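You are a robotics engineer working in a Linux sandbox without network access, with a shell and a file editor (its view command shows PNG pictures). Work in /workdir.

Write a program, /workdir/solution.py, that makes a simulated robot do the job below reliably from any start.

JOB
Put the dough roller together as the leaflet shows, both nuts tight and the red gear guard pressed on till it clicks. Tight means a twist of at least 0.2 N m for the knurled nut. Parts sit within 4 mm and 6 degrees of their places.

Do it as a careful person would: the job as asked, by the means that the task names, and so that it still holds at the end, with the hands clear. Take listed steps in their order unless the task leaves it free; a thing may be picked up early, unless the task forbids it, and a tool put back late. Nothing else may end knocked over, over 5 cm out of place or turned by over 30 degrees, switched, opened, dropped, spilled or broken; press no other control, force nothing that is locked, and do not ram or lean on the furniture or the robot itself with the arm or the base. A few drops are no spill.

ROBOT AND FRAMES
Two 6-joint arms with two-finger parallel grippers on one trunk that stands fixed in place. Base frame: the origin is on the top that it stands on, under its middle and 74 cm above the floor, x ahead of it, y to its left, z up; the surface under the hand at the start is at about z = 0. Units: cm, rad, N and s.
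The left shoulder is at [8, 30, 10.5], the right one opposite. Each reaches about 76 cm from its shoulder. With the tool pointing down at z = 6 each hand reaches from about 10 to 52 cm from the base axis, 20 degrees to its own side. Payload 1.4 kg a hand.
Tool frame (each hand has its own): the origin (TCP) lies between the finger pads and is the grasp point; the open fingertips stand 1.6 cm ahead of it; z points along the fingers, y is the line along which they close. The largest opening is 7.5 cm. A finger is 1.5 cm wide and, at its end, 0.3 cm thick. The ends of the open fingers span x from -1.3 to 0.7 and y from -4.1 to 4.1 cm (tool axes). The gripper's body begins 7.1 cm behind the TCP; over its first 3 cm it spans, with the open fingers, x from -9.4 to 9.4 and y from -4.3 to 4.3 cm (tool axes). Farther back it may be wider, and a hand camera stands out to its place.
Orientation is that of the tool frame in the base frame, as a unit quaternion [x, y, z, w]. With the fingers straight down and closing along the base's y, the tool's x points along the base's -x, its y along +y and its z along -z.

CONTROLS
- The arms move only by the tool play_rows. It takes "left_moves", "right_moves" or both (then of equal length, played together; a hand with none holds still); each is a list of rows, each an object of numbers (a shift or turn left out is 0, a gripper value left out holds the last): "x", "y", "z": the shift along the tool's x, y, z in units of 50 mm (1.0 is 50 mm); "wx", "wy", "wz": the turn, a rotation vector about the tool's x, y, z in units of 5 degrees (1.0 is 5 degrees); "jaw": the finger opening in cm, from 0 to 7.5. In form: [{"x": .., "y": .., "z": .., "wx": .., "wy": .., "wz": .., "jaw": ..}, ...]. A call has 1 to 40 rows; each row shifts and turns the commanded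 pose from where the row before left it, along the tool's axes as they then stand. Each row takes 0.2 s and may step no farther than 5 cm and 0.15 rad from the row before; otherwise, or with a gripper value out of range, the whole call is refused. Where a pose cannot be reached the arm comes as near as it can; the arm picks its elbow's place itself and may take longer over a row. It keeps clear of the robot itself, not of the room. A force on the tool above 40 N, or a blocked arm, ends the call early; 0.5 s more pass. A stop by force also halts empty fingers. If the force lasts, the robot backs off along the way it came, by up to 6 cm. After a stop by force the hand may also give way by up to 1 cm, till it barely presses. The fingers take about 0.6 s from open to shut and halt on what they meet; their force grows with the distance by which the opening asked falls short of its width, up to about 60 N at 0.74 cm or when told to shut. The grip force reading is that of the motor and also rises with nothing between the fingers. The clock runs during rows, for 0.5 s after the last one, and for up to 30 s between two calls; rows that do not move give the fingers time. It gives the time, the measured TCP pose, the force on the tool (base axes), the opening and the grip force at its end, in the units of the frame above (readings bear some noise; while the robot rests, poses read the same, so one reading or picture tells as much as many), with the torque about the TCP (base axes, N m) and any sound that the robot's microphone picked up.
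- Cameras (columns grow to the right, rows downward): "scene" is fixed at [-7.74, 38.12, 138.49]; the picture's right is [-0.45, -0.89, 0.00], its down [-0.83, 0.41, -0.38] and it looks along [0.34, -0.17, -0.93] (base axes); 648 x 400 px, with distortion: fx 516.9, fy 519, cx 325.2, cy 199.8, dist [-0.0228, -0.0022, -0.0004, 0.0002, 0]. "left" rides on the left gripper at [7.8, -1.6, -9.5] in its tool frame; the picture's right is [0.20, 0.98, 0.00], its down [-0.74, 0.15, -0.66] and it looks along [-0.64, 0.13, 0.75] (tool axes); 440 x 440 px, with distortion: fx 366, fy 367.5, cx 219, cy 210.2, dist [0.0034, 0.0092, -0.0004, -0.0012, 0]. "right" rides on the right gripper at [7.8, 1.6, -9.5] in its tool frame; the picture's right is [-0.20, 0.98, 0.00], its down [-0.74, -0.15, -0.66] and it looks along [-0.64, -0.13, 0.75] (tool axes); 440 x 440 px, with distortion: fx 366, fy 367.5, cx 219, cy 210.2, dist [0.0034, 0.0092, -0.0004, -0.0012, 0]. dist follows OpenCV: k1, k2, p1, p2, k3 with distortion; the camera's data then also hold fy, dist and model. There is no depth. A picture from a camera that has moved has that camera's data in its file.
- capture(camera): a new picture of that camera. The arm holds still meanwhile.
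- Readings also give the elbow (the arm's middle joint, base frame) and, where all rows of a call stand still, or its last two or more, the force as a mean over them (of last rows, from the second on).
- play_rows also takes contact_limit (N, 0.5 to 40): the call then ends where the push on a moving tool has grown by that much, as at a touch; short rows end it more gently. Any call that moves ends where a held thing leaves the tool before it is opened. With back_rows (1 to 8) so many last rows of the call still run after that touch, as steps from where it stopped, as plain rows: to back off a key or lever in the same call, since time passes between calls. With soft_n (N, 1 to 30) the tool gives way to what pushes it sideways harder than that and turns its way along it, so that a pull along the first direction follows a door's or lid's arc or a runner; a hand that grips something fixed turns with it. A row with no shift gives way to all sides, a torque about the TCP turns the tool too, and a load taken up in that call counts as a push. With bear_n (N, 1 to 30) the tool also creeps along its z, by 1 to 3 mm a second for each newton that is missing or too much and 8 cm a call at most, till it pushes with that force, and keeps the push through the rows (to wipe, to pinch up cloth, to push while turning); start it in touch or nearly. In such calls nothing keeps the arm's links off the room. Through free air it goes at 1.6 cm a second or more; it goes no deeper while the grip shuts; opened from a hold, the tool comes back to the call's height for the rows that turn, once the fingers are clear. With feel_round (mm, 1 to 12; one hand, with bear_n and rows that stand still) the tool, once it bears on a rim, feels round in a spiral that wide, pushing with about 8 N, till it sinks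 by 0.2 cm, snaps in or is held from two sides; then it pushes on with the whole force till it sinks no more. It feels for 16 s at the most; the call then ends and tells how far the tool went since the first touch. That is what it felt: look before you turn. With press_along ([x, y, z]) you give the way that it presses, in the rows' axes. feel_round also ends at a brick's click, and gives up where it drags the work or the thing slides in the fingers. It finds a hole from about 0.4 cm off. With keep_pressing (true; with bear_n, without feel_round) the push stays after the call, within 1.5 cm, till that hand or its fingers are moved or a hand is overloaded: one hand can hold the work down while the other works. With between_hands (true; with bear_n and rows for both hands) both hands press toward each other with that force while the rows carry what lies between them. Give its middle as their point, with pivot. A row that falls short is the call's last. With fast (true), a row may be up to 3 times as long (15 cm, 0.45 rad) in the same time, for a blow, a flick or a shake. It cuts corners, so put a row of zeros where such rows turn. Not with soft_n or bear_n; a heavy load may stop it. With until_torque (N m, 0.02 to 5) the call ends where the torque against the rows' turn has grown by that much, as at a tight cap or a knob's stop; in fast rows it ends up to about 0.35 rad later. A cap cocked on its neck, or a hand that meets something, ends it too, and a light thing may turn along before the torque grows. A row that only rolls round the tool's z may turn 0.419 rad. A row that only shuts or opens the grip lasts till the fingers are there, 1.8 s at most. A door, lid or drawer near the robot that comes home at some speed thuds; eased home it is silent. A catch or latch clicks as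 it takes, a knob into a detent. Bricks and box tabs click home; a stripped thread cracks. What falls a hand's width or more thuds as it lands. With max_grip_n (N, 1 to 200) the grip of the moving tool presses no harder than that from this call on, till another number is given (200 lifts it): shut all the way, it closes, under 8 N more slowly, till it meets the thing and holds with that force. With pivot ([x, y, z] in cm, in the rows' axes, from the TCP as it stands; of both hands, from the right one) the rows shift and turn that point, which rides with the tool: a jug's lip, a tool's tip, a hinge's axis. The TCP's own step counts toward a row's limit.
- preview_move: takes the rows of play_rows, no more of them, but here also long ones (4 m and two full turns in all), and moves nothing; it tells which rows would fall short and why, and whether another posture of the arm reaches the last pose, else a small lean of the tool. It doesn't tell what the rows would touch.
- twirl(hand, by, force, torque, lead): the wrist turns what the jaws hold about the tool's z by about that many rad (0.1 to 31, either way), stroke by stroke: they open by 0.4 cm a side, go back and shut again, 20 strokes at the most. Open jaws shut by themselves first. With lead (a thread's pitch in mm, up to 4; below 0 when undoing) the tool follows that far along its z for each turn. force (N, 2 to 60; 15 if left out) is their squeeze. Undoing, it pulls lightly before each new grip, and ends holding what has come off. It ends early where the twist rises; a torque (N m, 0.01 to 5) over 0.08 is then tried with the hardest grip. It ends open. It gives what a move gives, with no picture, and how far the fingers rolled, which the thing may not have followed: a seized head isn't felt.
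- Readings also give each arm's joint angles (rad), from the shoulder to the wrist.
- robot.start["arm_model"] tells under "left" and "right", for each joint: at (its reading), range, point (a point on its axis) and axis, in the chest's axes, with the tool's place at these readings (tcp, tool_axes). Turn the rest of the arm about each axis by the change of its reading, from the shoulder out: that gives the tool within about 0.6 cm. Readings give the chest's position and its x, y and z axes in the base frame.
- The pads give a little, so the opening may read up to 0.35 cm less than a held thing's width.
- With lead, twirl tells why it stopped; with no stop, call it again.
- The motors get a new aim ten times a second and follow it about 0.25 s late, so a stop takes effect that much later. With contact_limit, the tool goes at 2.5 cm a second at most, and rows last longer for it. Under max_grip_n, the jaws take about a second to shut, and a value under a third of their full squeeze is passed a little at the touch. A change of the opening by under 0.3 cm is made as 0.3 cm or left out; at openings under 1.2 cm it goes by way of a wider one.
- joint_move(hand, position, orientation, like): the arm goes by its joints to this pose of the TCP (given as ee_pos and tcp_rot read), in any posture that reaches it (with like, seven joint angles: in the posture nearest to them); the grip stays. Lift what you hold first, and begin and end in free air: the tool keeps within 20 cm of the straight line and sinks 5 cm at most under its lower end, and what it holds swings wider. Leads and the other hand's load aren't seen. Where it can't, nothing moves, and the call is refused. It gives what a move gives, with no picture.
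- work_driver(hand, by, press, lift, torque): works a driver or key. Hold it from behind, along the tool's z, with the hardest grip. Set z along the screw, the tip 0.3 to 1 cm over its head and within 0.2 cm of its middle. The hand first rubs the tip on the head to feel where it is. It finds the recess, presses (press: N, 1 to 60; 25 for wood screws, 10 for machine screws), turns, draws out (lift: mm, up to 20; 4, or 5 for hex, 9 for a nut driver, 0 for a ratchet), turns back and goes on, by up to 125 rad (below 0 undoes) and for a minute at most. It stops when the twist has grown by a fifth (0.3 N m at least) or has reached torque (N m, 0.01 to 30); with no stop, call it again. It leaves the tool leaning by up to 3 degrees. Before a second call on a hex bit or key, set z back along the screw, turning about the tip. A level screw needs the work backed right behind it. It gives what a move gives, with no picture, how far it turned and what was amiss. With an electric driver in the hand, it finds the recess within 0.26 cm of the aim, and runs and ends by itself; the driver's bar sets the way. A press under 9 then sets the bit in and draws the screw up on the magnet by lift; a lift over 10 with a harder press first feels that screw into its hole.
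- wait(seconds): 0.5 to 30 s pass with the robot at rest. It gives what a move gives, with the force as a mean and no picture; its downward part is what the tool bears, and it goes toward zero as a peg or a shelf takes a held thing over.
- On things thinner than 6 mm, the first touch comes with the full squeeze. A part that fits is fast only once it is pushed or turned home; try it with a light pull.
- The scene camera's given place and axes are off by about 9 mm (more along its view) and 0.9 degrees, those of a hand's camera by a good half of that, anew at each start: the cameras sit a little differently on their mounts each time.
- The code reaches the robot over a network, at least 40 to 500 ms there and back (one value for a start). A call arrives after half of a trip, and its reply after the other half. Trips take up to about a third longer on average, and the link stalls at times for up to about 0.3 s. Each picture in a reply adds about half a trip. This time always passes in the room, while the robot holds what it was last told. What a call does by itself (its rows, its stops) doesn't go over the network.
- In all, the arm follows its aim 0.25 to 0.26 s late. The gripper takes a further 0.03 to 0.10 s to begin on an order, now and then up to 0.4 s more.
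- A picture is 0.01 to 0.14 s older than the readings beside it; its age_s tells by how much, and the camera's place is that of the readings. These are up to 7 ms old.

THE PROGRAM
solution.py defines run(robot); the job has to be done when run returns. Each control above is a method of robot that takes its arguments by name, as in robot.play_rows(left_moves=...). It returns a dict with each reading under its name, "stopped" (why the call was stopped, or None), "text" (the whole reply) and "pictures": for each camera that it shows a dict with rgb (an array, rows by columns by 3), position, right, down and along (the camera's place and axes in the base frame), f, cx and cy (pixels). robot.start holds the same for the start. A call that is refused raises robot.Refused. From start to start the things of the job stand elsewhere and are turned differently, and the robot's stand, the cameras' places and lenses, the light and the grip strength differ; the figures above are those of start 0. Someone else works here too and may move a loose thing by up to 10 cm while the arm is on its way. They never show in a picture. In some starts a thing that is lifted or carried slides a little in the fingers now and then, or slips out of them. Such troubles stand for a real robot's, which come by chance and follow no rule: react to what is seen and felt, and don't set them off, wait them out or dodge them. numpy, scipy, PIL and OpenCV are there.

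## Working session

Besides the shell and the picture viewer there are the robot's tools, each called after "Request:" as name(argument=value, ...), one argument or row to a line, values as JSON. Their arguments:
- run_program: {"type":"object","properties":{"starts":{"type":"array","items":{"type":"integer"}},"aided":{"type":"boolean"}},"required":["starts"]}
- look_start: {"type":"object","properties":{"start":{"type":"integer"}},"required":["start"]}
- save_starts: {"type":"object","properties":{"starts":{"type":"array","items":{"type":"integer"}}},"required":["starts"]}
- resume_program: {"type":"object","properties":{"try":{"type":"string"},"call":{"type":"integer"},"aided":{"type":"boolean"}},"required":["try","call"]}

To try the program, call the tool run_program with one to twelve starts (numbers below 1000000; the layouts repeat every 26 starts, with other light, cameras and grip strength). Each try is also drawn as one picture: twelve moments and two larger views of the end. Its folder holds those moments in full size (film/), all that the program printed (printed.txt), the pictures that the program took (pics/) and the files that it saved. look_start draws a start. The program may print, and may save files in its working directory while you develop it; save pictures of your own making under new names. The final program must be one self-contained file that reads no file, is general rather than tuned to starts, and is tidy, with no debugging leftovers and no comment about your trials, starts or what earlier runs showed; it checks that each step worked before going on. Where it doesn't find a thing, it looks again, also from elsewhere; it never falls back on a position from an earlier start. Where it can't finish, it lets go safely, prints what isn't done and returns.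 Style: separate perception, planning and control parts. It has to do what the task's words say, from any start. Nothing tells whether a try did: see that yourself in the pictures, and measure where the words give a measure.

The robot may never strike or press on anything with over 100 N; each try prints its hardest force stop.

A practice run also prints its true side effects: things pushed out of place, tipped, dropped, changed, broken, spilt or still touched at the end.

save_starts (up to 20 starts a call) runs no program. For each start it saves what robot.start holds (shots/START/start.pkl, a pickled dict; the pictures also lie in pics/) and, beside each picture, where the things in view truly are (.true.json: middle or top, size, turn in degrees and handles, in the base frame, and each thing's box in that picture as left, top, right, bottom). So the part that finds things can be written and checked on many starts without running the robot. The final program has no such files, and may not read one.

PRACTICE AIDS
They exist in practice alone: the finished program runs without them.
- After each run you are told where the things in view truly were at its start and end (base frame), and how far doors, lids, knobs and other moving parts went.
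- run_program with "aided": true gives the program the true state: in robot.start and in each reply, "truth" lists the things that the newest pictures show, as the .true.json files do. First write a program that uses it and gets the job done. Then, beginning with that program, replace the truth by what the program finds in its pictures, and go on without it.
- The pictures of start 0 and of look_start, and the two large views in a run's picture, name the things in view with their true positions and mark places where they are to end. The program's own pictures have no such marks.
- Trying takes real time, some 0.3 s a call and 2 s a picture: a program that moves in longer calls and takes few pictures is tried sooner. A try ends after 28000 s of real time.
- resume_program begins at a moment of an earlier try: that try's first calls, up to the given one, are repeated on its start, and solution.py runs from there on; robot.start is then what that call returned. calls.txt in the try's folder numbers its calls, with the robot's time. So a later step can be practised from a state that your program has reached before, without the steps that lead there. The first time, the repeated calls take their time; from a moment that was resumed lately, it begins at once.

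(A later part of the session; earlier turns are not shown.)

```bash
cd /workdir && cat src/d_edges.py src/e_calibration.py src/f_world.py src/g_sight.py
```

```text
# ======================================================================================
# Perception: pictures, and fitting a shape's edges to them
# ======================================================================================

class Picture:
    """A camera's picture. `veil` marks the pixels in which the robot itself is in the way."""

    def __init__(self, shot):
        self.focal = np.array([shot['f'], shot.get('fy', shot['f'])])
        self.centre = np.array([shot['cx'], shot['cy']])
        self.lens = np.array(shot.get('dist', np.zeros(5)), float)
        self.pose = pose(shot['position'], orthonormal(np.c_[shot['right'], shot['down'], shot['along']]))
        self.rgb = np.asarray(shot['rgb'])
        self.size = np.array(self.rgb.shape[1::-1])
        self.smooth = cv2.GaussianBlur(self.rgb.astype(np.float32), (0, 0), 0.8)
        self.slope_x = cv2.Scharr(self.smooth, -1, 1, 0) / 32
        self.slope_y = cv2.Scharr(self.smooth, -1, 0, 1) / 32
        self.grain = 1.5 + 0.03 * self.smooth.mean(-1)
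        self.veil = np.zeros(self.rgb.shape[:2], np.uint8)

    def local(self, T):
        return inv(self.pose) @ T

    def pixels(self, points):
        """Where points, given in the camera's axes, show."""
        depth = np.maximum(points[..., 2], 0.5)
        x, y = np.clip(points[..., 0] / depth, -2, 2), np.clip(points[..., 1] / depth, -2, 2)
        k1, k2, p1, p2, k3 = self.lens
        r = x * x + y * y
        gain = 1 + r * (k1 + r * (k2 + r * k3))
        return np.stack([x * gain + 2 * p1 * x * y + p2 * (r + 2 * x * x),
                         y * gain + p1 * (r + 2 * y * y) + 2 * p2 * x * y], -1) * self.focal + self.centre

    def rays(self, pixels):
        matrix = np.array([[self.focal[0], 0, self.centre[0]], [0, self.focal[1], self.centre[1]], [0, 0, 1]])
        flat = cv2.undistortPoints(np.array(pixels, float).reshape(-1, 1, 2), matrix, self.lens).reshape(-1, 2)
        return np.c_[flat, np.ones(len(flat))]

    def project(self, points):
        return self.pixels(apply(inv(self.pose), points))

    def on_plane(self, pixels, height=0.0):
        rays = self.rays(pixels) @ self.pose[:3, :3].T
        return self.pose[:3, 3] + rays * (height - self.pose[2, 3]) / np.minimum(rays[:, 2:], -0.02)

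    def shows(self, pixels, border=3):
        inside = ((pixels >= border) & (pixels <= self.size - 1 - border)).all(-1)
        column, row = np.moveaxis(np.clip(np.round(pixels), 0, self.size - 1).astype(int), -1, 0)
        return inside & (self.veil[row, column] == 0)

    def silhouette(self, solids, T, grow=0):
        """The pixels that solids at the pose T (in the camera's axes) cover."""
        mask = np.zeros_like(self.veil)
        for solid in solids:
            corners = apply(T, solid.corners)
            if corners[:, 2].max() > 1:
                hull = cv2.convexHull(np.round(self.pixels(corners) * 16).astype(np.int32))
                cv2.fillConvexPoly(mask, hull, 1, shift=4)
        return cv2.dilate(mask, disc(grow)) if grow else mask

    def edge_maps(self):
        """For eight directions, how near each pixel is to an edge across that direction."""
        maps = []
        for a in np.arange(8) * np.pi / 8:
            across = np.linalg.norm(self.slope_x * np.cos(a) + self.slope_y * np.sin(a), axis=-1)
            along = np.linalg.norm(self.slope_y * np.cos(a) - self.slope_x * np.sin(a), axis=-1)
            edge = saturated(np.maximum(0, across - 1.5 * along) / self.grain) * (self.veil == 0)
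            maps.append(cv2.GaussianBlur(edge.astype(np.float32), (0, 0), 2.0))
        return maps


def disc(radius):
    return cv2.getStructuringElement(cv2.MORPH_ELLIPSE, (2 * radius + 1, 2 * radius + 1))


def saturated(strength):
    return strength ** 2 / (1 + strength ** 2)


def sampled(image, pixels):
    return cv2.remap(image, pixels[..., 0].astype(np.float32), pixels[..., 1].astype(np.float32),
                     cv2.INTER_LINEAR, borderMode=cv2.BORDER_REPLICATE)


def firmness(*spreads):
    """The information matrix of a pose that is known to these spreads along and about its own axes."""
    return np.diag(1 / np.array(spreads, float) ** 2)


def carried(information, D):
    """The information about a pose T, as information about the pose T @ D."""
    R, (x, y, z) = D[:3, :3], D[:3, 3]
    A = np.block([[R, np.array([[0, -z, y], [z, 0, -x], [-y, x, 0]]) @ R], [np.zeros((3, 3)), R]])
    return A.T @ information @ A


@dataclass
class Fit:
    pose: np.ndarray
    support: float = 0.0
    count: int = 0
    information: np.ndarray = field(default_factory=lambda: np.zeros((6, 6)))


class EdgeFitter:
    """Finds the pose of a shape, in the camera's axes, at which its edges lie on those of a picture."""

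    def __init__(self, picture, shape, screens=(), keep=None):
        self.picture, self.shape, self.screens, self.keep = picture, shape, screens, keep

    def in_view(self, T):
        index = self.shape.seen_from(inv(T)[:3, 3])
        points = apply(T, self.shape.points[index])
        index = index[(points[:, 2] > 2) & self.picture.shows(self.picture.pixels(points))]
        for screen, place in self.screens:
            local = inv(place)
            index = index[~screen.hides(local[:3, 3], apply(local @ T, self.shape.points[index]), 0.1)]
        return self.keep(self, T, index) if self.keep else index

    def layout(self, T, index):
        """The pixels of the edge points, and the directions across their edges."""
        points = apply(T, self.shape.points[index])
        pixels = self.picture.pixels(points)
        along = unit(self.picture.pixels(points + 0.01 * self.shape.tangents[index] @ T[:3, :3].T) - pixels)
        return pixels, along[:, ::-1] * [-1, 1]

    def offsets(self, pixels, across, blur):
        """For each edge point, how far off the picture's edge lies, and how sure that is."""
        picture, reach = self.picture, max(2.5, 2.5 * blur)
        steps = np.arange(-reach, reach + 0.01, 0.5 if blur < 3 else 1.0)
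        probes = pixels[:, None] + steps[None, :, None] * across[:, None]
        gx, gy = sampled(picture.slope_x, probes), sampled(picture.slope_y, probes)
        nx, ny = across[:, None, :1], across[:, None, 1:]
        slope, skew = np.linalg.norm(gx * nx + gy * ny, axis=-1), np.linalg.norm(gy * nx - gx * ny, axis=-1)
        point, k = np.nonzero((slope[:, 1:-1] > slope[:, :-2]) & (slope[:, 1:-1] >= slope[:, 2:]))
        before, peak, after = slope[point, k], slope[point, k + 1], slope[point, k + 2]
        at = steps[k + 1] + (steps[1] - steps[0]) * (before - after) / np.minimum(2 * (before - 2 * peak + after), -1e-6)
        found = pixels[point] + at[:, None] * across[point]
        weight = saturated(np.maximum(0, peak - 2 * skew[point, k + 1]) / sampled(picture.grain, probes)[point, k + 1])
        weight *= np.exp(-0.5 * (at / blur) ** 2) * picture.shows(found)
        if blur <= 2 and len(point):
            rival = cKDTree(pixels).query(found)[1]
            nearest = np.abs(((found - pixels[rival]) * across[rival]).sum(1))
            weight *= np.exp(-2 * np.maximum(0, np.abs(at) - nearest) ** 2)
        total = np.bincount(point, weight, len(pixels))
        return np.bincount(point, weight * at, len(pixels)) / (total + 1e-9), total / (total + 0.15)

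    def jacobian(self, T, index, across):
        points = apply(T, self.shape.points[index])
        scaled = across * self.picture.focal / points[:, 2:]
        shift = np.c_[scaled, -(scaled * points[:, :2]).sum(1) / points[:, 2]] @ T[:3, :3]
        return np.c_[shift, np.cross(self.shape.points[index], shift)]

    def slide(self, T, reach):
        """T, turned about the camera so that the edges as a whole shift to their best place within reach."""
        index = self.in_view(T)
        if len(index) < 10:
            return T
        pixels, across = self.layout(T, index)
        bins = np.round(np.arctan2(across[:, 1], across[:, 0]) / np.pi * 8).astype(int) % 8
        score = np.zeros((2 * reach + 1, 2 * reach + 1), np.float32)
        padded = [np.pad(edges, reach) for edges in self.picture.edge_maps]
        for (column, row), k in zip(np.round(pixels).astype(int), bins):
            score += padded[k][row:row + 2 * reach + 1, column:column + 2 * reach + 1]
        shift = np.array(np.unravel_index(score.argmax(), score.shape)[::-1]) - reach
        before, after = unit(self.picture.rays([pixels.mean(0), pixels.mean(0) + shift]))
        return pose(R=rot_of(np.cross(before, after))) @ T

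    def refine(self, T, expected, trust, blurs=(5, 3, 2, 1.4, 1, 0.8)):
        """Goes from T to the best fit, held toward the expected pose by the information matrix `trust`."""
        fit = Fit(T)
        for blur in blurs:
            index = self.in_view(T)
            if len(index) < 10:
                return Fit(T)
            for _ in range(3):
                pixels, across = self.layout(T, index)
                offset, sure = self.offsets(pixels, across, blur)
                J = self.jacobian(T, index, across)
                weighted = J * (sure / blur ** 2 / 4)[:, None]
                information = weighted.T @ J
                T = nudged(T, np.linalg.solve(information + trust, weighted.T @ offset + trust @ step_to(T, expected)))
            fit = Fit(T, sure.mean(), len(index), information)
        return fit


def finger_outline(fitter, T, index):
    """Of the fingers' edge points, those on the outline of their front part."""
    pixels, across = fitter.layout(T, index)
    eye, free = inv(T)[:3, 3], np.zeros(len(index), bool)
    for s in (-1, 1):
        free |= fitter.shape.cast(eye, fitter.picture.rays(pixels + s * across) @ T[:3, :3])[1] < 0
    return index[free & (pixels[:, 1] < 345) & (fitter.shape.points[index, 2] > -4.6)]


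MOUNT_TRUST = firmness(0.3, 0.3, 0.6, 0.006, 0.006, 0.006)


def finger_fit(picture, given, opening):
    """The tool's pose in the axes of its own camera, from the fingers in a picture."""
    fitter = EdgeFitter(picture, fingers(round(opening, 2)), keep=finger_outline)
    weak = carried(MOUNT_TRUST, inv(given)) / 4
    return fitter.refine(fitter.slide(inv(given), 22), inv(given), weak, (8, 5, 3, 2, 1.4, 1, 0.8))


def find_mount(given, fits):
    """The camera's true pose on the tool, from its given pose and several finger fits."""
    total, pull = MOUNT_TRUST.copy(), np.zeros(6)
    for fit in fits:
        if fit.support > 0.6:
            information = carried(fit.information, inv(fit.pose))
            total += information
            pull += (information + MOUNT_TRUST / 4) @ step_to(given, inv(fit.pose))
    return nudged(given, np.linalg.solve(total, pull))


# ======================================================================================
# Perception: where the hands truly are
# ======================================================================================

class Calibration:
    """Learns each arm's joint offsets and the shift of its foot from its camera's views of the frame."""

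    SPREAD = np.r_[np.array([0.6, 0.7, 0.5, 2.0, 1.3, 2.6]) * DEG, 0.45, 0.3, 0.12]
    TOOL_SAG = pose((-0.12, 0.0, -0.15))
    PIVOT = pose((0, 0, 8))
    SLOP = np.diag(np.r_[[0.06] * 3, [0.1 * DEG] * 3] ** 2)

    def __init__(self):
        self.errors = {side: np.zeros(9) for side in SIDES}
        self.frames, self.views = [], []

    def true_tool(self, side, q, errors=None):
        errors = self.errors[side] if errors is None else errors
        return pose(errors[6:]) @ tool_at(side, q + errors[:6]) @ self.TOOL_SAG

    def posture(self, side, T):
        """The joint readings at which the tool truly has this pose (or these poses)."""
        errors = self.errors[side]
        return posture_for(side, pose(-errors[6:]) @ T @ inv(self.TOOL_SAG)) - errors[:6]

    def count(self, side):
        return sum(view[0] == side for view in self.views)

    @property
    def frame(self):
        return flat_pose(*self.frames[-1])

    def frame_is_near(self, T):
        """Starts a new record of the frame's place, as after it has been moved."""
        self.frames.append(np.array([T[0, 3], T[1, 3], yaw_of(T)]))

    def add(self, side, q, seen, information):
        """Takes in the frame's pose in the tool's axes, as seen at the joint readings q."""
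        spread = np.linalg.inv(carried(information, self.PIVOT) + np.eye(6)) + self.SLOP
        weight = np.linalg.cholesky(np.linalg.inv(spread)).T
        self.views.append((side, q, seen @ self.PIVOT, weight, len(self.frames) - 1))
        own = [view for view in self.views if view[0] == side]
        if len(own) > 40:
            self.views = [view for view in self.views if view is not own[10]]
        self.solve()

    def solve(self):
        sides, postures, seen, weights, record = (np.array(column) for column in zip(*self.views))
        start = np.array(self.frames)

        def misfit(x):
            tools = np.zeros_like(seen)
            for side, errors in zip(SIDES, x[:18].reshape(2, 9) * self.SPREAD):
                tools[sides == side] = self.true_tool(side, postures[sides == side], errors)
            frames = np.array([inv(flat_pose(*frame) @ self.PIVOT) for frame in start + x[18:].reshape(-1, 3)])
            D = frames[record] @ tools @ seen
            steps = np.c_[D[:, :3, 3], Rotation.from_matrix(D[:, :3, :3]).as_rotvec()]
            return np.r_[np.einsum('nij,nj->ni', weights, steps).ravel(), x[:18], 0.1 * x[18:]]

        x = np.r_[np.concatenate([self.errors[side] / self.SPREAD for side in SIDES]), np.zeros(start.size)]
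        for loss in ('linear', 'soft_l1'):
            x = least_squares(misfit, x, loss=loss, f_scale=2.5, max_nfev=10).x
        self.errors = dict(zip(SIDES, x[:18].reshape(2, 9) * self.SPREAD))
        self.frames = list(start + x[18:].reshape(-1, 3))


@dataclass(eq=False)
class Hold:
    """A thing between the fingers, and its pose in the tool's axes."""
    thing: Thing
    pose: np.ndarray
    width: float


class World:
    """What is known about the robot and the things around it."""

    def __init__(self):
        self.calibration = Calibration()
        self.things, self.frame, self.seated = [], None, {}
        self.postures, self.openings, self.holds = {}, {}, dict.fromkeys(SIDES)

    def tool(self, side):
        return self.calibration.true_tool(side, self.postures[side])

    def loose(self, kind):
        return [thing for thing in self.things if thing.kind is kind and thing not in self.seated.values()]

    def refresh(self):
        """Lets the frame follow the calibration, the seated parts the frame and the held ones their hands."""
        if self.calibration.frames:
            self.frame.pose = self.calibration.frame
        for step, thing in self.seated.items():
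            thing.pose = self.frame.pose @ step.seat
        for side, hold in self.holds.items():
            if hold:
                hold.thing.pose = self.tool(side) @ hold.pose


class Setback(Exception):
    """Something did not work out; the job takes stock and tries again."""


# ======================================================================================
# Perception: measuring things with the hands' cameras
# ======================================================================================

class Sight:
    """Takes pictures and brings the world up to date with them."""

    def __init__(self, robot, world, arms):
        self.robot, self.world, self.arms = robot, world, arms
        self.given, self.mounts, self.finger_shots = {}, {}, {side: [] for side in SIDES}
        for side in SIDES:
            picture = Picture(robot.start['pictures'][side])
            self.given[side] = inv(arms.read[side]) @ picture.pose
            self.learn_mount(side, picture)

    def learn_mount(self, side, picture):
        self.finger_shots[side].append(finger_fit(picture, self.given[side], self.world.openings[side]))
        self.mounts[side] = find_mount(self.given[side], self.finger_shots[side])

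    def look(self, side):
        picture = Picture(self.robot.capture(camera=side)['pictures'][side])
        self.arms.note(side, picture.pose @ inv(self.given[side]))
        if not self.world.holds[side] and len(self.finger_shots[side]) < 8 and self.world.openings[side] > 3:
            self.learn_mount(side, picture)
        picture.side = side
        picture.pose = self.world.tool(side) @ self.mounts[side]
        picture.veil = picture.silhouette(fingers(round(self.world.openings[side], 1)).solids, inv(self.mounts[side]), 3)
        picture.veil[385:] = 1
        return picture

    def fitter(self, picture, thing):
        """An edge fitter for a thing, which leaves out what other things hide of it."""
        eye, reach = picture.pose[:3, 3], thing.kind.shape.radius
        way, screens = thing.middle - eye, []
        for other in self.world.things:
            along = np.clip((other.middle - eye) @ way / (way @ way), 0, 1)
            if other is not thing and other.exact and np.linalg.norm(eye + along * way - other.middle) < reach + other.kind.shape.radius:
                screens.append((other.kind.shape, picture.local(other.pose)))
        return EdgeFitter(picture, thing.kind.shape, screens)

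    def frame_in(self, picture):
        """Measures the frame and learns from it where the hand is. Returns its pose as this picture has it, or None."""
        world, side = self.world, picture.side
        fitter, T = self.fitter(picture, world.frame), picture.local(world.frame.pose)
        for loose in (False, True)[world.calibration.count(side) < 3:]:
            if loose:
                fit = fitter.refine(fitter.slide(T, 70), T, firmness(2, 2, 2, 0.1, 0.1, 0.1), (8, 6, 4, 3, 2, 1.4, 1, 0.8))
            else:
                fit = fitter.refine(T, T, firmness(0.4, 0.4, 0.4, 0.02, 0.02, 0.02))
            if fit.support > 0.42 and fit.count > 150:
                break
        else:
            return None
        if not world.calibration.frames:
            world.calibration.frame_is_near(picture.pose @ fit.pose)
        world.calibration.add(side, world.postures[side], self.mounts[side] @ fit.pose, fit.information)
        world.frame.exact = True
        world.refresh()
        picture.pose = world.tool(side) @ self.mounts[side]
        return picture.pose @ fit.pose

    def held_in(self, picture):
        """Measures how the held part sits between the fingers. Returns how well its edges were found."""
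        hold, mount = self.world.holds[picture.side], self.mounts[picture.side]
        fitter, T = self.fitter(picture, hold.thing), inv(mount) @ hold.pose
        trust = carried(firmness(0.4, 0.05, 0.3, 0.01, 0.1, 0.01), hold.pose)
        fit = max((fitter.refine(start, T, trust, blurs) for start, blurs in
                   ((T, (3, 2, 1.4, 1, 0.8)), (fitter.slide(T, 30), (6, 4, 3, 2, 1.4, 1, 0.8)))), key=lambda fit: fit.support)
        if fit.support > 0.35:
            hold.pose = hold.thing.kind.twin_nearest(mount @ fit.pose, hold.pose)
            self.world.refresh()
        return fit.support

    def thing_in(self, picture, thing, reach=0):
        """Measures a loose thing near where it is thought to be. Returns how well its edges were found."""
        fitter, T = self.fitter(picture, thing), picture.local(thing.pose)
        trust = carried(firmness(1.5, 1.5, 0.4, 0.02, 0.02, 0.2), pose(R=thing.pose[:3, :3]))
        fit = fitter.refine(fitter.slide(T, reach) if reach else T, T, trust, (6, 4, 3, 2, 1.4, 1, 0.8))
        if fit.support > 0.4:
            thing.pose, thing.exact = thing.kind.twin_nearest(picture.pose @ fit.pose, thing.pose), True
        return fit.support
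```

```bash
cd /workdir && cat src/h_space.py src/i_grips.py
```

```text
# ======================================================================================
# Planning: free space and paths
# ======================================================================================

def beam(start, end, half_width):
    """A box around the line between two points."""
    along = unit(np.array(end, float) - start)
    u = unit(np.cross(along, [0.01, 0.02, 1.0]))
    square = half_width * (circle((0, 0), 1.08, 8) @ [u, np.cross(along, u)])
    return Solid(start + square - along * half_width * 0.7, end + square + along * half_width * 0.7, 'arm')


def hand_solids(side, opening):
    """The gripper with its camera, in the tool's axes."""
    y = -1.6 * SIDES[side]
    wide = max(4.3, opening / 2 + 2.7)
    return fingers(round(opening, 1)).solids + [
        box((-9.4, 0.7), (-4.3, 4.3), (-10.1, -6.3), 'hand'), rod((-4.4, 0), 3.4, 2, -20, -10.1, 'hand', sides=8),
        box((6.2, 9.4), (y - 1.6, y + 1.6), (-11.8, -8.2), 'hand'), beam(np.array([-2, 0, -13.5]), np.array([7, y, -11.2]), 1.0)
    ] + [box((-9.2, 0.7), (s * opening / 2, s * wide), (-7.1, -5.5), 'hand') for s in BOTH]


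def arm_solids(side, q, opening):
    T, joints = chain(side, q)
    links = [beam(a, b, width) for a, b, width in zip(joints, joints[1:], (4.2, 4.6, 3.6))]
    return links + [solid.moved(T) for solid in hand_solids(side, opening)]


def foot_solids(side):
    x, y, _ = shoulder(side)
    return [box((x - 4, x + 4), (y - 10.2, y + 10.2), (0, 2), 'arm'), rod((x, y), 5.0, 2, 0, 14, 'arm', sides=12)]


MAST = [rod((0, 0), 5.5, 2, 0, 4, 'arm', sides=12), rod((0, 0), 3.5, 2, 0, 95, 'arm', sides=8)]


def skin(solids, spacing):
    """Points spread over the outside of solids."""
    points = []
    for solid in solids:
        low, high = solid.low, solid.high
        ahead_low, ahead_high = np.roll(low, -1, 0), np.roll(high, -1, 0)
        patches = list(zip(low, ahead_low, high, ahead_high))
        for end in (low, high):
            patches += [(a, b, end.mean(0), end.mean(0)) for a, b in zip(end, np.roll(end, -1, 0))]
        for a, b, c, d in patches:
            u, v = (np.linspace(0, 1, int(np.linalg.norm(e) / spacing * 2) + 2) for e in (b - a, c - a))
            u, v = u[:, None, None], v[None, :, None]
            points.append(((a + u * (b - a)) * (1 - v) + (c + u * (d - c)) * v).reshape(-1, 3))
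    points = np.vstack(points)
    points = points[np.min([solid.depth(points) for solid in solids], 0) > -0.05]
    outermost = np.argsort(-np.linalg.norm(points - points.mean(0), axis=1), kind='stable')
    first = np.unique(np.floor(points[outermost] / spacing), axis=0, return_index=True)[1]
    return np.vstack([points[outermost[first]]] + [solid.corners for solid in solids if not solid.smooth])


@functools.lru_cache(200)
def hand_skin(side, opening, spacing):
    return skin(hand_solids(side, opening), spacing)


@functools.lru_cache(2)
def hand_outline(side):
    """The outermost corners of the hand behind its fingers."""
    corners = np.vstack([solid.corners for solid in hand_solids(side, 4.0)])
    corners = corners[corners[:, 2] < -2]
    return corners[ConvexHull(corners).vertices]


@functools.lru_cache(50)
def part_skin(kind, spacing):
    return skin(kind.shape.solids, spacing)


class Space:
    """Obstacles, as groups of solids, and how far points stay from them."""

    FAR = 3.0

    def __init__(self, groups):
        self.groups = []
        for solids in groups:
            bounds = np.array([[solid.corners.min(0), solid.corners.max(0)] for solid in solids]) + [[-self.FAR], [self.FAR]]
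            self.groups.append((bounds[:, 0].min(0), bounds[:, 1].max(0), list(zip(solids, bounds))))

    def gaps(self, points):
        """For each cloud of points (the last axis but one), its least distance from an obstacle."""
        flat = points.reshape(-1, 3)
        gap, low, high = np.full(len(flat), self.FAR), flat.min(0), flat.max(0)
        for group_low, group_high, members in self.groups:
            if (group_low < high).all() and (group_high > low).all():
                near = np.flatnonzero(((flat > group_low) & (flat < group_high)).all(1))
                some = flat[near]
                for solid, (solid_low, solid_high) in members if len(near) else ():
                    inside = ((some > solid_low) & (some < solid_high)).all(1)
                    gap[near[inside]] = np.minimum(gap[near[inside]], solid.depth(some[inside]))
        return gap.reshape(points.shape[:-1]).min(-1)


def placed(points, poses):
    """A cloud of points at each of several poses."""
    poses = np.asarray(poses)
    return points @ np.swapaxes(poses[..., :3, :3], -1, -2) + poses[..., None, :3, 3]


SPHERE = unit(np.array([v for v in itertools.product((-1, 0, 1), repeat=3) if np.abs(v).sum() in (1, 3)], float))


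class Surroundings:
    """How far one arm, with what it holds, stays from the table, the things and the rest of the robot."""

    def __init__(self, world, side, without=(), alone=False):
        self.world, self.side, self.hold = world, side, world.holds[side]
        things = [thing for thing in world.things if thing not in without and not (self.hold and thing is self.hold.thing)]
        arms = [] if alone else [arm_solids(other_side(side), world.postures[other_side(side)], FULL_OPENING)]
        self.space = Space([[solid.moved(thing.pose) for solid in thing.kind.bulk] for thing in things]
                           + arms + [MAST, *map(foot_solids, SIDES)])

    def gaps(self, postures, opening, spacing=0.9, loaded=True, floor=0.0):
        points = hand_skin(self.side, round(opening, 1), spacing)
        if self.hold and loaded:
            points = np.vstack([points, apply(self.hold.pose, part_skin(self.hold.thing.kind, spacing))])
        hand = placed(points, self.world.calibration.true_tool(self.side, postures))
        joints = chain(self.side, postures)[1]
        shares = np.array([0.7, 1, 1.2, 1.4, 1.6, 1.8, 2, 2.5, 3])
        link = np.minimum(shares.astype(int), 2)
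        axis = joints[:, link] + (shares - link)[:, None] * (joints[:, link + 1] - joints[:, link])
        arm = (axis[:, :, None] + 4.0 * SPHERE).reshape(len(postures), -1, 3)
        upper, offset = unit(joints[:, 1:2] - joints[:, :1]), hand[:, ::4] - joints[:, :1]
        offset -= np.clip((offset * upper).sum(-1, keepdims=True), 0, UPPER_ARM) * upper
        return np.min([self.space.gaps(hand), self.space.gaps(arm), hand[..., 2].min(-1) - floor,
                       np.linalg.norm(offset, axis=-1).min(-1) - 5.0], 0)


def eased(world, side, T, about=None, leeway_wanted=0.04):
    """The posture for the tool pose T, leant outward about a point by as little as lets the arm reach it."""
    about = T[:3, 3] if about is None else about
    axis = unit(np.cross(about - shoulder(side), UP))
    poses = np.array([pose(about, rot_of(axis * a * DEG)) @ shifted(T, -about) for a in range(0, 62, 2)])
    postures = world.calibration.posture(side, poses)
    within = np.flatnonzero(leeway(postures) > leeway_wanted)
    return postures[within[0]] if len(within) else None


LEVERS = np.array([45.0, 45.0, 35.0, 24.0, 18.0, 11.0])


def travel_between(a, b):
    """About how far the hand's parts move between two postures."""
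    return np.linalg.norm((a - b) * LEVERS, axis=-1)


def find_path(world, side, goal, opening):
    """Postures that lead to the goal along straight lines in joint space, well clear of everything."""
    around, start, random = Surroundings(world, side), world.postures[side], np.random.default_rng(0)
    ends = np.array([start, goal])
    end_gaps, end_tools = around.gaps(ends, opening), world.calibration.true_tool(side, ends)
    raised = [eased(world, side, shifted(T, UP * height)) for T in end_tools for height in (2, 4, 7, 11, 16)]
    anchors = np.array([start, goal] + [q for q in raised if q is not None])

    def clear(postures, margin, growth):
        gone = travel_between(postures[:, None], ends).clip(0.5) - 0.5
        return around.gaps(postures, opening) >= np.minimum(margin, (end_gaps - 0.15 + growth * gone).min(1))

    for count, margin, growth in ((40, 2.2, 0.2), (120, 1.5, 0.08), (250, 0.8, 0.02)):
        a, b = anchors[random.integers(len(anchors), size=(2, count))]
        nodes = a + random.random((count, 1)) * (b - a) + random.normal(size=(count, 6)) * [0.2, 0.25, 0.25, 0.25, 0.15, 0.25]
        nodes = np.vstack([anchors[2:], nodes.clip(JOINT_RANGE[:, 0] + 0.05, JOINT_RANGE[:, 1] - 0.05)])
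        nodes = np.vstack([ends, nodes[clear(nodes, margin, growth) & (tool_at(side, nodes)[:, 2, 2] < -0.2)]])
        lengths, checked = travel_between(nodes[:, None], nodes) + 2.0, set()
        while len(checked) < 2 * count:
            before = dijkstra(lengths, indices=1, return_predecessors=True)[1]
            route = [0]
            while route[-1] > 1 or len(route) == 1:
                route.append(before[route[-1]])
            if route[-1] < 0:
                break
            for i, j in zip(route, route[1:]):
                if frozenset((i, j)) not in checked:
                    checked.add(frozenset((i, j)))
                    if not clear(np.linspace(nodes[i], nodes[j], int(lengths[i, j] / 1.6) + 3), margin, growth).all():
                        lengths[i, j] = lengths[j, i] = np.inf
                        break
            else:
                return nodes[route[1:]]
    raise Setback('no free path for the %s arm' % side)


def parking(world, side, outward):
    """A folded posture, turned by about the given angle toward the arm's own side, that is clear of everything."""
    angles = outward * SIDES[side] + np.array([0, -10, 10, -20, 20, -35, -50, -70, -90]) * DEG * SIDES[side]
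    postures = posture_for(side, np.array([pose(shoulder(side) + [22 * np.cos(a), 22 * np.sin(a), 13.5], pointing(a, 25 * DEG))
                                           for a in angles]))
    return postures[Surroundings(world, side, alone=True).gaps(postures, FULL_OPENING).argmax()]


def viewpoints(world, side, mount, target, ranges, count, opening=FULL_OPENING):
    """Postures, clear of everything, from which the hand's camera has a point well in view; the nearest first."""
    random, tries = np.random.default_rng(len(world.calibration.views)), 600
    bearing = np.arctan2(*(target - shoulder(side))[1::-1])
    R = (turns(2, bearing + random.uniform(-0.6, 0.6, tries)) @ DOWN @ turns(1, -random.uniform(-0.15, 0.9, tries))
         @ turns(2, random.uniform(-1.9, 1.9, tries)))
    tools = np.tile(np.eye(4), (tries, 1, 1))
    seen = apply(mount, random.uniform(*ranges, (tries, 1)) * unit(np.array([0, -0.22, 1])))
    tools[:, :3, :3], tools[:, :3, 3] = R, target - np.einsum('nij,nj->ni', R, seen)
    postures = world.calibration.posture(side, tools)
    postures = postures[(leeway(postures) > 0.06) & ((R @ mount[:3, 2])[:, 2] < -0.55)]
    postures = postures[np.argsort(travel_between(postures, world.postures[side]))][:count * 30]
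    if len(postures):
        postures = postures[Surroundings(world, side).gaps(postures, opening) >= Space.FAR - 0.1]
    return postures


# ======================================================================================
# Planning: grips, and stops on the table where no single grip will do
# ======================================================================================

APPROACH = 3.2
TIGHT_GAP, EASY_GAP = 0.8, 1.8


def backed_off(T, distance=APPROACH):
    """The tool drawn back upward, along the faces of the fingers."""
    return shifted(T, distance * unit(UP - T[2, 1] * T[:3, 1]))


def opened(width, gap):
    return min(FULL_OPENING, width + gap)


@dataclass(eq=False)
class Hop:
    """One carry of a part: its pose before and after, in the grip's sense, and whether that is its seat."""
    side: str
    grip: Grip
    start: np.ndarray
    goal: np.ndarray
    final: bool


class GripPlanner:
    """Finds the cheapest chain of grips that brings a thing to a step's seat."""

    HOP_COST = 2.5

    def __init__(self, world, thing, step, shunned=()):
        self.world, self.thing, self.step, self.kind = world, thing, step, thing.kind
        self.holder = next((side for side, hold in world.holds.items() if hold and hold.thing is thing), None)
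        self.grips = [(side, grip) for side in SIDES for grip in self.kind.grips]
        if self.holder:
            hold = world.holds[self.holder]
            self.grips.append((self.holder, Grip(inv(hold.pose), hold.width, 0.0)))
        self.dislike = np.array([grip.cost + 1.5 * shunned.count((side, grip)) for side, grip in self.grips])
        self.around = {side: Surroundings(world, side, [thing], alone=True) for side in SIDES}
        self.twins = np.array(self.kind.twins)
        self.places = [thing.pose, world.frame.pose @ step.seat]
        self.costs = np.array([self.reach_costs(np.array(self.places[:1]), [APPROACH * UP])[0],
                               self.reach_costs(np.array(self.places[1:]), self.seat_way())[0]])
        self.checked = set()

    def seat_way(self):
        return [self.world.frame.pose[:3, :3] @ shift for shift in self.step.way]

    def reach_costs(self, places, way):
        """For each place, grip and twin, how awkward it is for the arm; infinite where it cannot be done."""
        grips = np.array([grip.pose for _, grip in self.grips])
        tools = places[:, None, None] @ (self.twins[None] @ grips[:, None])
        costs = np.full(tools.shape[:3], np.inf)
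        for side in SIDES:
            mine = np.array([name == side for name, _ in self.grips])
            T = tools[:, mine]
            room = np.min([leeway(self.world.calibration.posture(side, pose(shift) @ T)) for shift in [0 * UP] + way], 0)
            lowest = (T[..., 2, :3] @ hand_outline(side).T).min(-1) + T[..., 2, 3]
            out = np.linalg.norm(T[..., :2, 3] - shoulder(side)[:2], axis=-1)
            cost = 4 * np.maximum(0, 0.2 - room) + 2 * T[..., 2, 1] ** 2 + (np.maximum(0, np.abs(out - 30) - 10) / 20) ** 2
            costs[:, mine] = np.where((room > 0.045) & (lowest > 0.3), cost, np.inf)
        return costs

    def is_clear(self, place, index, twin):
        """Whether the hand has room to take or leave the part at a place."""
        side, grip = self.grips[index]
        part = self.places[place] @ self.twins[twin]
        T = part @ grip.pose
        tools = [T, backed_off(T, APPROACH / 2), backed_off(T)]
        if place == 1:
            tools = [T] + [shifted(T, share * shift) for shift in self.seat_way() for share in (0.5, 1)]
        postures = self.world.calibration.posture(side, np.array(tools))
        if leeway(postures).min() < 0.02:
            return False
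        gaps = self.around[side].gaps(postures, opened(grip.width, TIGHT_GAP), 0.35, loaded=False, floor=-0.2)
        return gaps.min() > (0.08 if place == 1 else 0.15)

    def add_stops(self, count):
        """Adds free places on the table at which the part can be put down and gripped anew."""
        random, shape = np.random.default_rng(len(self.places)), self.kind.shape
        stops = np.array([flat_pose(*spot, random.uniform(-np.pi, np.pi)) @ self.kind.rests[random.integers(len(self.kind.rests))]
                          for spot in self.world.table[random.integers(len(self.world.table), size=6 * count)]])
        stops = stops[self.around['left'].space.gaps(placed(part_skin(self.kind, 1.5), stops)) >= 2.5][:count]
        way = np.linalg.norm(stops[:, :2, 3] - self.places[1][:2, 3], axis=1) / 100
        self.places += list(stops)
        self.costs = np.vstack([self.costs, self.reach_costs(stops, [APPROACH * UP]) + way[:, None, None]])

    def cheapest(self):
        """The cheapest chain, as its cost and its (grip, from place, to place) hops, whether clear or not."""
        costs = self.costs.min(2)
        onward = [costs[1] + self.dislike]
        for _ in range(3):
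            from_stop = (costs[2:] + onward[-1]).min(1) + self.HOP_COST
            onward.append(np.minimum(onward[-1], (costs[2:] + from_stop[:, None]).min(0, initial=np.inf) + self.dislike))
        total = costs[0] + onward[-1]
        if self.holder:
            total = np.r_[np.full(len(total) - 1, np.inf), onward[-1][-1]]
        index, place, hops = total.argmin(), 0, []
        for level in (3, 2, 1, 0):
            if level == 0 or onward[level][index] >= onward[0][index]:
                return total.min(), hops + [(index, place, 1)]
            then = costs[2:] + onward[level - 1]
            stop = 2 + (costs[2:, index] + then.min(1)).argmin()
            hops.append((index, place, stop))
            index, place = then[stop - 2].argmin(), stop

    def cheapest_clear(self):
        while True:
            total, hops = self.cheapest()
            if not np.isfinite(total):
                return total, hops
            uses = [(place, index, self.costs[place, index].argmin()) for index, *places in hops for place in places]
            for use in uses[1 if self.holder else 0:]:
                if use not in self.checked and not self.is_clear(*use):
                    self.costs[use] = np.inf
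                    break
                self.checked.add(use)
            else:
                return total, hops

    def plan(self):
        """The cost of the whole chain, and its first hop."""
        total, hops = self.cheapest_clear()
        for count, good_enough in ((150, self.HOP_COST + 0.5), (400, np.inf)):
            if total >= good_enough:
                self.add_stops(count)
                total, hops = self.cheapest_clear()
        if not np.isfinite(total):
            return total, None
        index, *places = hops[0]
        start, goal = (self.places[place] @ self.twins[self.costs[place, index].argmin()] for place in places)
        return total, Hop(*self.grips[index], start, goal, places[1] == 1)


def longest_stroke(world, side, nut, place, grips, lift=0.0):
    """Tool poses for the longest clockwise stroke that one of the grips allows, with the nut at a place or `lift` above it."""
    around, best, best_score = Surroundings(world, side, [nut]), [], -np.inf
    angles = np.arange(60) * -6 * DEG
    for grip in grips:
        tools = np.array([pose(place, rot_z(a)) @ grip.pose for a in angles])
        postures = world.calibration.posture(side, tools)
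        fine = np.minimum(leeway(postures), leeway(world.calibration.posture(side, pose(UP * lift) @ tools))) > 0.06
        if fine.any():
            fine[fine] = around.gaps(postures[fine], opened(grip.width, TIGHT_GAP), 0.5, loaded=False) > 0.15
        for first in np.flatnonzero(fine & ~np.roll(fine, 1)):
            count = np.roll(fine, -first).argmin()
            if count - 2 * grip.cost > best_score:
                best, best_score = list(np.roll(tools, -first, 0)[:count]), count - 2 * grip.cost
    return best
```

```bash
cd /workdir && cat src/j_arms.py src/k_job.py exp/aid.py exp/e11.py exp/e13.py
```

```text
# ======================================================================================
# Control
# ======================================================================================

def row_for(step):
    return dict(zip(('x', 'y', 'z', 'wx', 'wy', 'wz'), map(float, np.r_[step[:3] / 5, step[3:] / (5 * DEG)])))


def paced(count):
    """Shares of a way of `count` full steps, with shorter steps at both ends."""
    rows = int(np.ceil(count)) + 3
    steps = np.minimum(np.minimum(np.arange(1, rows + 1), np.arange(rows, 0, -1)), 3.0)
    return np.cumsum(steps) / steps.sum()


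class Arms:
    """Moves the arms. Every move starts from the measured pose, so an error left by one is made good by the next."""

    def __init__(self, robot, world):
        self.robot, self.world, self.read = robot, world, {}
        self.take(robot.start)

    def take(self, reply):
        self.reply = reply
        for side in SIDES:
            self.world.openings[side] = reply[side + '_opening']
            self.note(side, pose(reply[side + '_ee_pos'], Rotation.from_quat(reply[side + '_tcp_rot']).as_matrix()))
        return reply

    def note(self, side, read):
        self.read[side], self.world.postures[side] = read, posture_for(side, read)
        self.world.refresh()

    def call(self, control, **arguments):
        try:
            return self.take(getattr(self.robot, control)(**arguments))
        except self.robot.Refused as refusal:
            raise Setback('%s was refused: %s' % (control, refusal))

    def play(self, side, poses, jaw=None, **options):
        """Takes the tool through poses, given as they are to read. Returns why it stopped early, if it did."""
        rows = [row_for(step_to(a, b)) for a, b in zip([self.read[side]] + poses, poses)]
        if jaw is not None:
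            rows[0]['jaw'] = float(jaw)
        for k in range(0, len(rows), 40):
            stopped = self.call('play_rows', **{side + '_moves': rows[k:k + 40]}, **options)['stopped']
            if stopped:
                return stopped
        return None

    def follow(self, side, postures, jaw=None):
        """Goes along straight lines in joint space."""
        poses = []
        for a, b in zip([self.world.postures[side], *postures], postures):
            tools = tool_at(side, np.linspace(a, b, 9))
            shift, turn = 8 * np.max([distance(*pair) for pair in zip(tools, tools[1:])], 0)
            poses += list(tool_at(side, a + paced(max(shift / 3.5, turn / 0.13))[:, None] * (b - a)))
        return self.play(side, poses, jaw)

    def reading_for(self, side, T):
        posture = self.world.calibration.posture(side, T)
        if leeway(posture) < -0.04:
            raise Setback('the %s arm does not reach' % side)
        return tool_at(side, posture)

    def glide(self, side, T, pace=1.5, jaw=None, **options):
        """Goes to a true pose in a straight line, by `pace` cm a row at most."""
        start, goal = self.read[side], self.reading_for(side, T)
        shift, turn = distance(start, goal)
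        count = int(max(shift / pace, turn / 0.07)) + 1
        return self.play(side, [blend(start, goal, (k + 1) / count) for k in range(count)], jaw, **options)

    def feel_to(self, side, T, limit, pace=0.5):
        """Glides until something stops the tool. The joints' friction can feign a touch, so it tries again while it gets on."""
        for attempt in range(5):
            before = self.world.tool(side)
            if not self.glide(side, T, pace, contact_limit=limit):
                return True
            if attempt and distance(before, self.world.tool(side))[0] < 0.2:
                break
        return False

    def stir(self, side, T, depth, radius, heading):
        """Sinks from the pose T by `depth` in a widening spiral, so that a part that has landed beside its hole finds it."""
        share = np.linspace(0, 1, 41)[1:]
        spread = radius * np.minimum(1, 1.4 * share) * np.minimum(1, 8 * (1 - share))
        angles, sunk = heading + 10 * np.pi * share, depth * np.minimum(1, np.minimum(0.5 + share, 8 * share))
        return self.play(side, [self.reading_for(side, shifted(T, shift))
                                for shift in np.c_[spread * np.cos(angles), spread * np.sin(angles), -sunk]])

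    def set_jaw(self, side, opening, **options):
        self.call('play_rows', **{side + '_moves': [{'jaw': float(opening)}, {}]}, **options)
        return self.world.openings[side]


# ======================================================================================
# The job
# ======================================================================================

class Job:
    def __init__(self, robot):
        self.world = World()
        self.arms = Arms(robot, self.world)
        self.sight = Sight(robot, self.world, self.arms)

    def travel(self, side, goal, jaw=None):
        if goal is None:
            raise Setback('the %s arm does not reach' % side)
        for _ in range(3):
            path = find_path(self.world, side, goal, max(self.world.openings[side], jaw or 0))
            stopped = self.arms.follow(side, path, jaw)
            if stopped:
                raise Setback('the %s arm was stopped: %s' % (side, stopped))
            if travel_between(self.world.postures[side], goal) < 1.5:
                return
        raise Setback('the %s arm fell short' % side)

    def travel_to(self, side, T, jaw=None):
        self.travel(side, eased(self.world, side, T), jaw)

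    def park(self, side, outward=55 * DEG):
        goal = parking(self.world, side, outward)
        if travel_between(self.world.postures[side], goal) > 3:
            self.travel(side, goal)

    def calibrate(self, side):
        """Looks at the frame from a few places, to learn how the arm's readings are off."""
        world, used = self.world, []
        for _ in range(7):
            if world.calibration.count(side) >= 3:
                return
            for ranges in ((22, 32), (30, 50), (45, 75)):
                postures = viewpoints(world, side, self.sight.mounts[side], world.frame.middle, ranges, 8)
                postures = [q for q in postures if all(travel_between(q, other) > 14 for other in used)]
                if postures:
                    used.append(postures[0])
                    self.travel(side, postures[0])
                    self.sight.frame_in(self.sight.look(side))
                    break

    def take_over(self, side):
        self.park(other_side(side))
        self.calibrate(side)

    def pick(self, thing, hop):
        world, side, grip = self.world, hop.side, hop.grip
        thing.pose = hop.start
        opening = opened(grip.width, EASY_GAP)
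        for height, reach in ((7, 40), (APPROACH, 0)):
            self.travel_to(side, backed_off(thing.pose @ grip.pose, height), opening)
            if self.sight.thing_in(self.sight.look(side), thing, reach) < 0.4:
                raise Setback('the %s is not where it was' % thing.kind.name)
        T = thing.pose @ grip.pose
        self.arms.glide(side, backed_off(T, APPROACH - 0.3))
        self.arms.feel_to(side, T, 12)
        if abs(self.arms.set_jaw(side, 0) - grip.width + 0.1) > 0.35:
            raise Setback('missed the %s' % thing.kind.name)
        world.holds[side] = Hold(thing, inv(world.tool(side)) @ thing.pose, grip.width)
        world.holds[side].pose[1, 3] = inv(grip.pose)[1, 3]
        self.arms.glide(side, shifted(world.tool(side), UP * (APPROACH - 0.3)))
        self.sight.held_in(self.sight.look(side))

    def let_go(self, side, retreat):
        hold = self.world.holds[side]
        self.arms.set_jaw(side, opened(hold.width, TIGHT_GAP))
        self.world.holds[side] = None
        self.arms.glide(side, backed_off(self.world.tool(side), retreat))

    def put_down(self, hop):
        world, side = self.world, hop.side
        T = hop.goal @ inv(world.holds[side].pose)
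        self.travel_to(side, shifted(T, UP * APPROACH))
        self.sight.held_in(self.sight.look(side))
        T = hop.goal @ inv(world.holds[side].pose)
        self.arms.glide(side, shifted(T, UP * 0.8))
        self.arms.feel_to(side, shifted(T, UP * -0.5), 6, 0.25)
        self.let_go(side, APPROACH)

    def misplacement(self, side, place):
        """Looks at the held part and the frame. Returns the part's pose in the frame's axes and the tool's pose that puts it at `place`."""
        picture = self.sight.look(side)
        self.sight.held_in(picture)
        frame, hold = self.sight.frame_in(picture), self.world.holds[side]
        frame = self.world.frame.pose if frame is None else frame
        return inv(frame) @ hold.thing.pose, frame @ place @ inv(hold.pose)

    def line_up(self, side, place, tolerance=0.12):
        for _ in range(4):
            now, T = self.misplacement(side, place)
            if np.linalg.norm((now - place)[:2, 3]) < tolerance and distance(now, place)[1] < 0.8 * DEG:
                break
            self.arms.glide(side, T)
        return T

    def sink(self, side, seat, height):
        """Lowers a part from `height` above its seat into it."""
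        T = shifted(self.line_up(side, shifted(seat, UP * height)), -UP * height)
        for attempt in range(14):
            self.arms.stir(side, shifted(T, UP * height), min(1.45, height + 0.45), (0.45, 0.6, 0.35)[attempt % 3], 2.4 * attempt)
            if self.world.tool(side)[2, 3] - T[2, 3] < height - 0.7:
                self.arms.feel_to(side, shifted(T, -UP * 0.35), 8, 0.4)
            now, T = self.misplacement(side, seat)
            height = now[2, 3] - seat[2, 3]
            if height < 0.22:
                return T
            height += 0.4
            self.arms.glide(side, shifted(T, UP * height))
        raise Setback('the %s does not go in' % self.world.holds[side].thing.kind.name)


# ---------------- dev only ----------------
import pickle, time, traceback, os, builtins
_LOG=None
def print(*a,**k):
    global _LOG
    _LOG=_LOG or open('log.txt','w',buffering=1); builtins.print(*a,file=_LOG,**k)

np.set_printoptions(precision=2, suppress=True, linewidth=220)
NAMES={'short bearing':SHORT_BEARING,'tall bearing':TALL_BEARING,'bearing cap':CAP,'plain roll':PLAIN_ROLL,'handwheel roll':WHEEL_ROLL,'feed plate':PLATE,'knurled nut':NUT,'gear guard':GUARD,'roller frame':FRAME,'roll rest':ROLL_REST,'plate rest':PLATE_REST,'rolling pin':ROLLING_PIN}
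def thing_of(t):
    k=NAMES[t['name']]; T=flat_pose(*t['centre'][:2],t['yaw']*DEG,t['centre'][2])
    off={FRAME:(-1.25,0,-6.9),PLAIN_ROLL:(-.85,0,0),WHEEL_ROLL:(1.4,0,0)}.get(k,(0,0,-t['size'][2]/2))
    return Thing(k,T@pose(off))
class Spy:
    def __init__(s,robot): s.r=robot; s.start=robot.start; s.Refused=robot.Refused; s.n=0; s.log=[('start',{},robot.start)]; s.truth=robot.start.get('truth'); s.loud=False
    def __getattr__(s,name):
        def f(**k):
            s.n+=1; r=getattr(s.r,name)(**k); s.log.append((name,k,r))
            if r.get('truth') and r.get('pictures'): s.truth=r['truth']
            extra={a:v for a,v in r.items() if not a.startswith(('left_','right_','chest','truth','pict','text','time','stopped','taken')) and 'allow' not in a}
            if name!='capture' and (r['stopped'] or extra or s.loud or name!='play_rows' or len(k)>1):
                h='left' if 'left_moves' in k or k.get('hand')=='left' else 'right'
                print(f'  #{s.n} {name}',{a:v for a,v in k.items() if 'moves' not in a},'STOP:'+str(r['stopped']).replace('the force on the tool changed by as much as was asked','touch').split('; the commanded')[0][:150] if r['stopped'] else '',r[h+'_ee_pos'],'F',r[h+'_contact_force'],'M',r[h+'_wrist_torque'],'o',r[h+'_opening'],extra or '')
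            return r
        return f
def brief(T): return np.r_[T[:3,3],np.degrees(rotvec(T[:3,:3]))]
def spy_on(cls,name,show):
    old=getattr(cls,name)
    def new(self,*a,**k):
        out=old(self,*a,**k); show(self,out,*a); return out
    setattr(cls,name,new)
DRAWN=[]
def overlay(pic,items):
    im=cv2.resize((255*(pic.rgb[...,::-1]/255.)**0.8).astype(np.uint8),None,fx=2,fy=2,interpolation=cv2.INTER_CUBIC)
    for f,T in items:
        i=f.in_view(T)
        if not len(i): continue
        uv,n=f.layout(T,i); d,w=f.offsets(uv,n,1.0)
        for (u,v),ww in zip((uv+.5)*2-.5,w): cv2.circle(im,(int(u*16),int(v*16)),12,(0,255,0) if ww>.4 else (0,0,255),-1,cv2.LINE_AA,4)
    return im
def aided_survey(job):
    spy=job.sight.robot; th=list(spy.start['truth'])
    for t in spy.capture(camera='scene')['truth']:
        if not any(u['name']==t['name'] and u['centre']==t['centre'] for u in th): th.append(t)
    w=job.world; w.things=[thing_of(t) for t in th if t['name'] in NAMES]; w.frame=w.loose(FRAME)[0]; job.true_frame=w.frame.pose.copy()
    w.table=np.array([(x,y) for x in range(14,56,2) for y in range(-56,57,2)],float)
def aided_refresh(job):
    w=job.world; G=w.frame.pose@inv(job.true_frame); seen=[thing_of(t) for t in job.sight.robot.capture(camera='scene')['truth'] if t['name'] in NAMES]
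    for t in seen:
        if t.kind is FRAME or t.pose[2,3]>4.0 and t.kind not in (PLAIN_ROLL,WHEEL_ROLL): continue
        L=w.loose(t.kind)
        if L:
            o=min(L,key=lambda o:np.linalg.norm(o.pose[:2,3]-(G@t.pose)[:2,3]))
            if np.linalg.norm(o.pose[:2,3]-(G@t.pose)[:2,3])<12: o.pose=G@t.pose
def true_in_frame(job,kind):
    T=job.sight.robot.truth; F=[thing_of(t).pose for t in T if t['name']=='roller frame']; F=F[0] if F else job.true_frame
    return [(np.round((inv(F)@np.r_[t['centre'],1])[:3],1).tolist(),round(wrapped(t['yaw']*DEG-yaw_of(F))/DEG),t['tilt']) for t in T if NAMES.get(t['name']) is kind and np.linalg.norm(t['centre'][:2]-F[:2,3])<14]
spy_on(Sight,'held_in',lambda s,out,p: print(f'  #{s.robot.n} held {out:.2f}',brief(s.world.holds[p.side].pose)))
spy_on(Sight,'thing_in',lambda s,out,p,t,*a: print(f'  #{s.robot.n} thing {t.kind.name} {out:.2f}',brief(t.pose)))
def show_mis(job,out,side,place):
    print(f'  #{job.sight.robot.n} off',np.r_[out[0][:3,3]-place[:3,3],np.degrees(rotvec(out[0][:3,:3]@place[:3,:3].T))],'frame',brief(job.world.frame.pose)[[0,1,5]])
spy_on(Job,'misplacement',show_mis)

def fetch(job,st):
    w=job.world; spy=job.sight.robot
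    for attempt in range(10):
        try:
            job.park('left'); job.park('right'); aided_refresh(job)
            c,hop,th=min(((*GripPlanner(w,th,st).plan(),th) for th in w.loose(st.kind)),key=lambda x:x[0])
            side=hop.side; print('==',st.kind.name,side,round(c,1),hop.final,brief(hop.grip.pose),'#',spy.n)
            if w.calibration.count(side)<3: job.take_over(side); continue
            job.pick(th,hop)
            if not hop.final: job.put_down(hop); continue
            seat=inv(w.frame.pose)@hop.goal
            job.travel_to(side,w.frame.pose@shifted(seat,st.way[0]+UP*0.3)@inv(w.holds[side].pose))
            return side,th,seat
        except Setback as e:
            print('setback',e); w.holds[side]=None; job.arms.set_jaw(side,5)

STEPS=leaflet_steps(); FLAT=[s for g in STEPS for s in g]; KINDS=list(NAMES.values())+[LEAFLET]
def save(job):
    w=job.world; S=job.sight; n=S.robot.n
    pickle.dump(dict(n=n,cal=vars(w.calibration),things=[(KINDS.index(t.kind),t.pose,t.exact) for t in w.things],seated={FLAT.index(s):w.things.index(t) for s,t in w.seated.items()},table=w.table,
        holds={h:(w.things.index(o.thing),o.pose,o.width) for h,o in w.holds.items() if o},given=S.given,mounts=S.mounts,shots={h:[vars(f) for f in v] for h,v in S.finger_shots.items()},true_frame=getattr(job,'true_frame',None),read=dict(job.arms.read)),open(f'state_{n}.pkl','wb')); print('SAVED',n)
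def restore(spy):
    import glob
    job=Job.__new__(Job); w=job.world=World(); job.arms=Arms(spy,w)
    C=[pickle.load(open(f,'rb')) for f in glob.glob('/workdir/runs/'+open('/workdir/resume.txt').read().strip()+'*/state_*.pkl')]
    d=min(C,key=lambda d:sum(distance(d['read'][h],job.arms.read[h])[0] for h in SIDES)); spy.n=d['n']
    vars(w.calibration).update(d['cal']); w.things=[Thing(KINDS[k],T,e) for k,T,e in d['things']]; w.frame=w.loose(FRAME)[0]; w.seated={FLAT[s]:w.things[t] for s,t in d['seated'].items()}; w.table=d['table']
    for h,(t,T,wd) in d['holds'].items(): w.holds[h]=Hold(w.things[t],T,wd)
    S=job.sight=Sight.__new__(Sight); S.robot,S.world,S.arms,S.given,S.mounts=spy,w,job.arms,d['given'],d['mounts']; S.finger_shots={h:[Fit(**f) for f in v] for h,v in d['shots'].items()}; job.true_frame=d['true_frame']; w.refresh()
    return job
def run(robot):
    spy=Spy(robot); job=Job(spy); w=job.world; A=job.arms
    try:
        aided_survey(job)
        for st in FLAT[:9]:
            side,th,seat=fetch(job,st)
            if st.kind is NUT: break
            for shift in st.way[:-1]: job.line_up(side,shifted(seat,shift),.25)
            job.sink(side,seat,st.gate[2])
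            w.seated[st]=th; job.let_go(side,max(APPROACH,st.gate[2])); job.sight.look(side); print('  TRUE',true_in_frame(job,st.kind))
        T=job.line_up(side,shifted(seat,st.gate),.07); A.glide(side,T); save(job)
        A.feel_to(side,shifted(T,-UP*.9),5,.15); job.misplacement(side,seat)
        for by in (3.14,6.28,12):
            r=A.call('twirl',hand=side,by=by,lead=1.0); print(r['text'][-500:]); job.sight.look(side); print('  TRUE',true_in_frame(job,NUT))
    except Exception: print(traceback.format_exc())
def run(robot):
    spy=Spy(robot); job=restore(spy); w=job.world; A=job.arms
    try:
        side='left'; hold=w.holds[side]; st=FLAT[8]; nut=hold.thing
        place=lambda h: (w.frame.pose@st.seat)[:3,3]+UP*h
        held=lambda: [Grip(inv(hold.pose),2.7,0)]
        S=longest_stroke(w,side,nut,place(.6),held(),1.3); print('span',len(S)*6)
        job.travel_to(side,shifted(S[1],UP*1.5)); seat=NUT.twin_nearest(st.seat,inv(w.frame.pose)@nut.pose)
        job.sink(side,shifted(seat,UP*.8),1.0); spy.loud=True
        S=longest_stroke(w,side,nut,place(.35),held()); A.play(side,[A.reading_for(side,T) for T in S[1:]])
        A.set_jaw(side,3.5); w.holds[side]=None; h=.6
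        for k in range(16):
            S=longest_stroke(w,side,nut,place(h),NUT.grips)
            if k==0: print('span',len(S)*6,brief(S[0]))
            A.glide(side,S[-1]); A.play(side,[A.reading_for(side,T) for T in S[-2::-1]])
            nut.pose=pose(place(h)); job.sight.thing_in(job.sight.look(side),nut); h=max(0,nut.pose[2,3]-place(0)[2]); print('h',round(h,2),'TRUE',true_in_frame(job,NUT))
            A.set_jaw(side,0,max_grip_n=25); print('grip',A.reply['left_grasp_force'])
            stop=A.play(side,[A.reading_for(side,T) for T in S[1:]],until_torque=.3)
            if stop:
                print('rolled',distance(S[0],w.tool(side))[1]/DEG); A.call('wait',seconds=.5); save(job)
                for j in range(6):
                    T=w.tool(side); c=place(h); A.play(side,[A.reading_for(side,pose(c,rot_z(-2.5*DEG))@shifted(T,-c))])
                A.set_jaw(side,3.5); job.sight.look(side); print('TRUE',true_in_frame(job,NUT)); break
            A.set_jaw(side,3.5)
        save(job)
    except Exception: print(traceback.format_exc())
```

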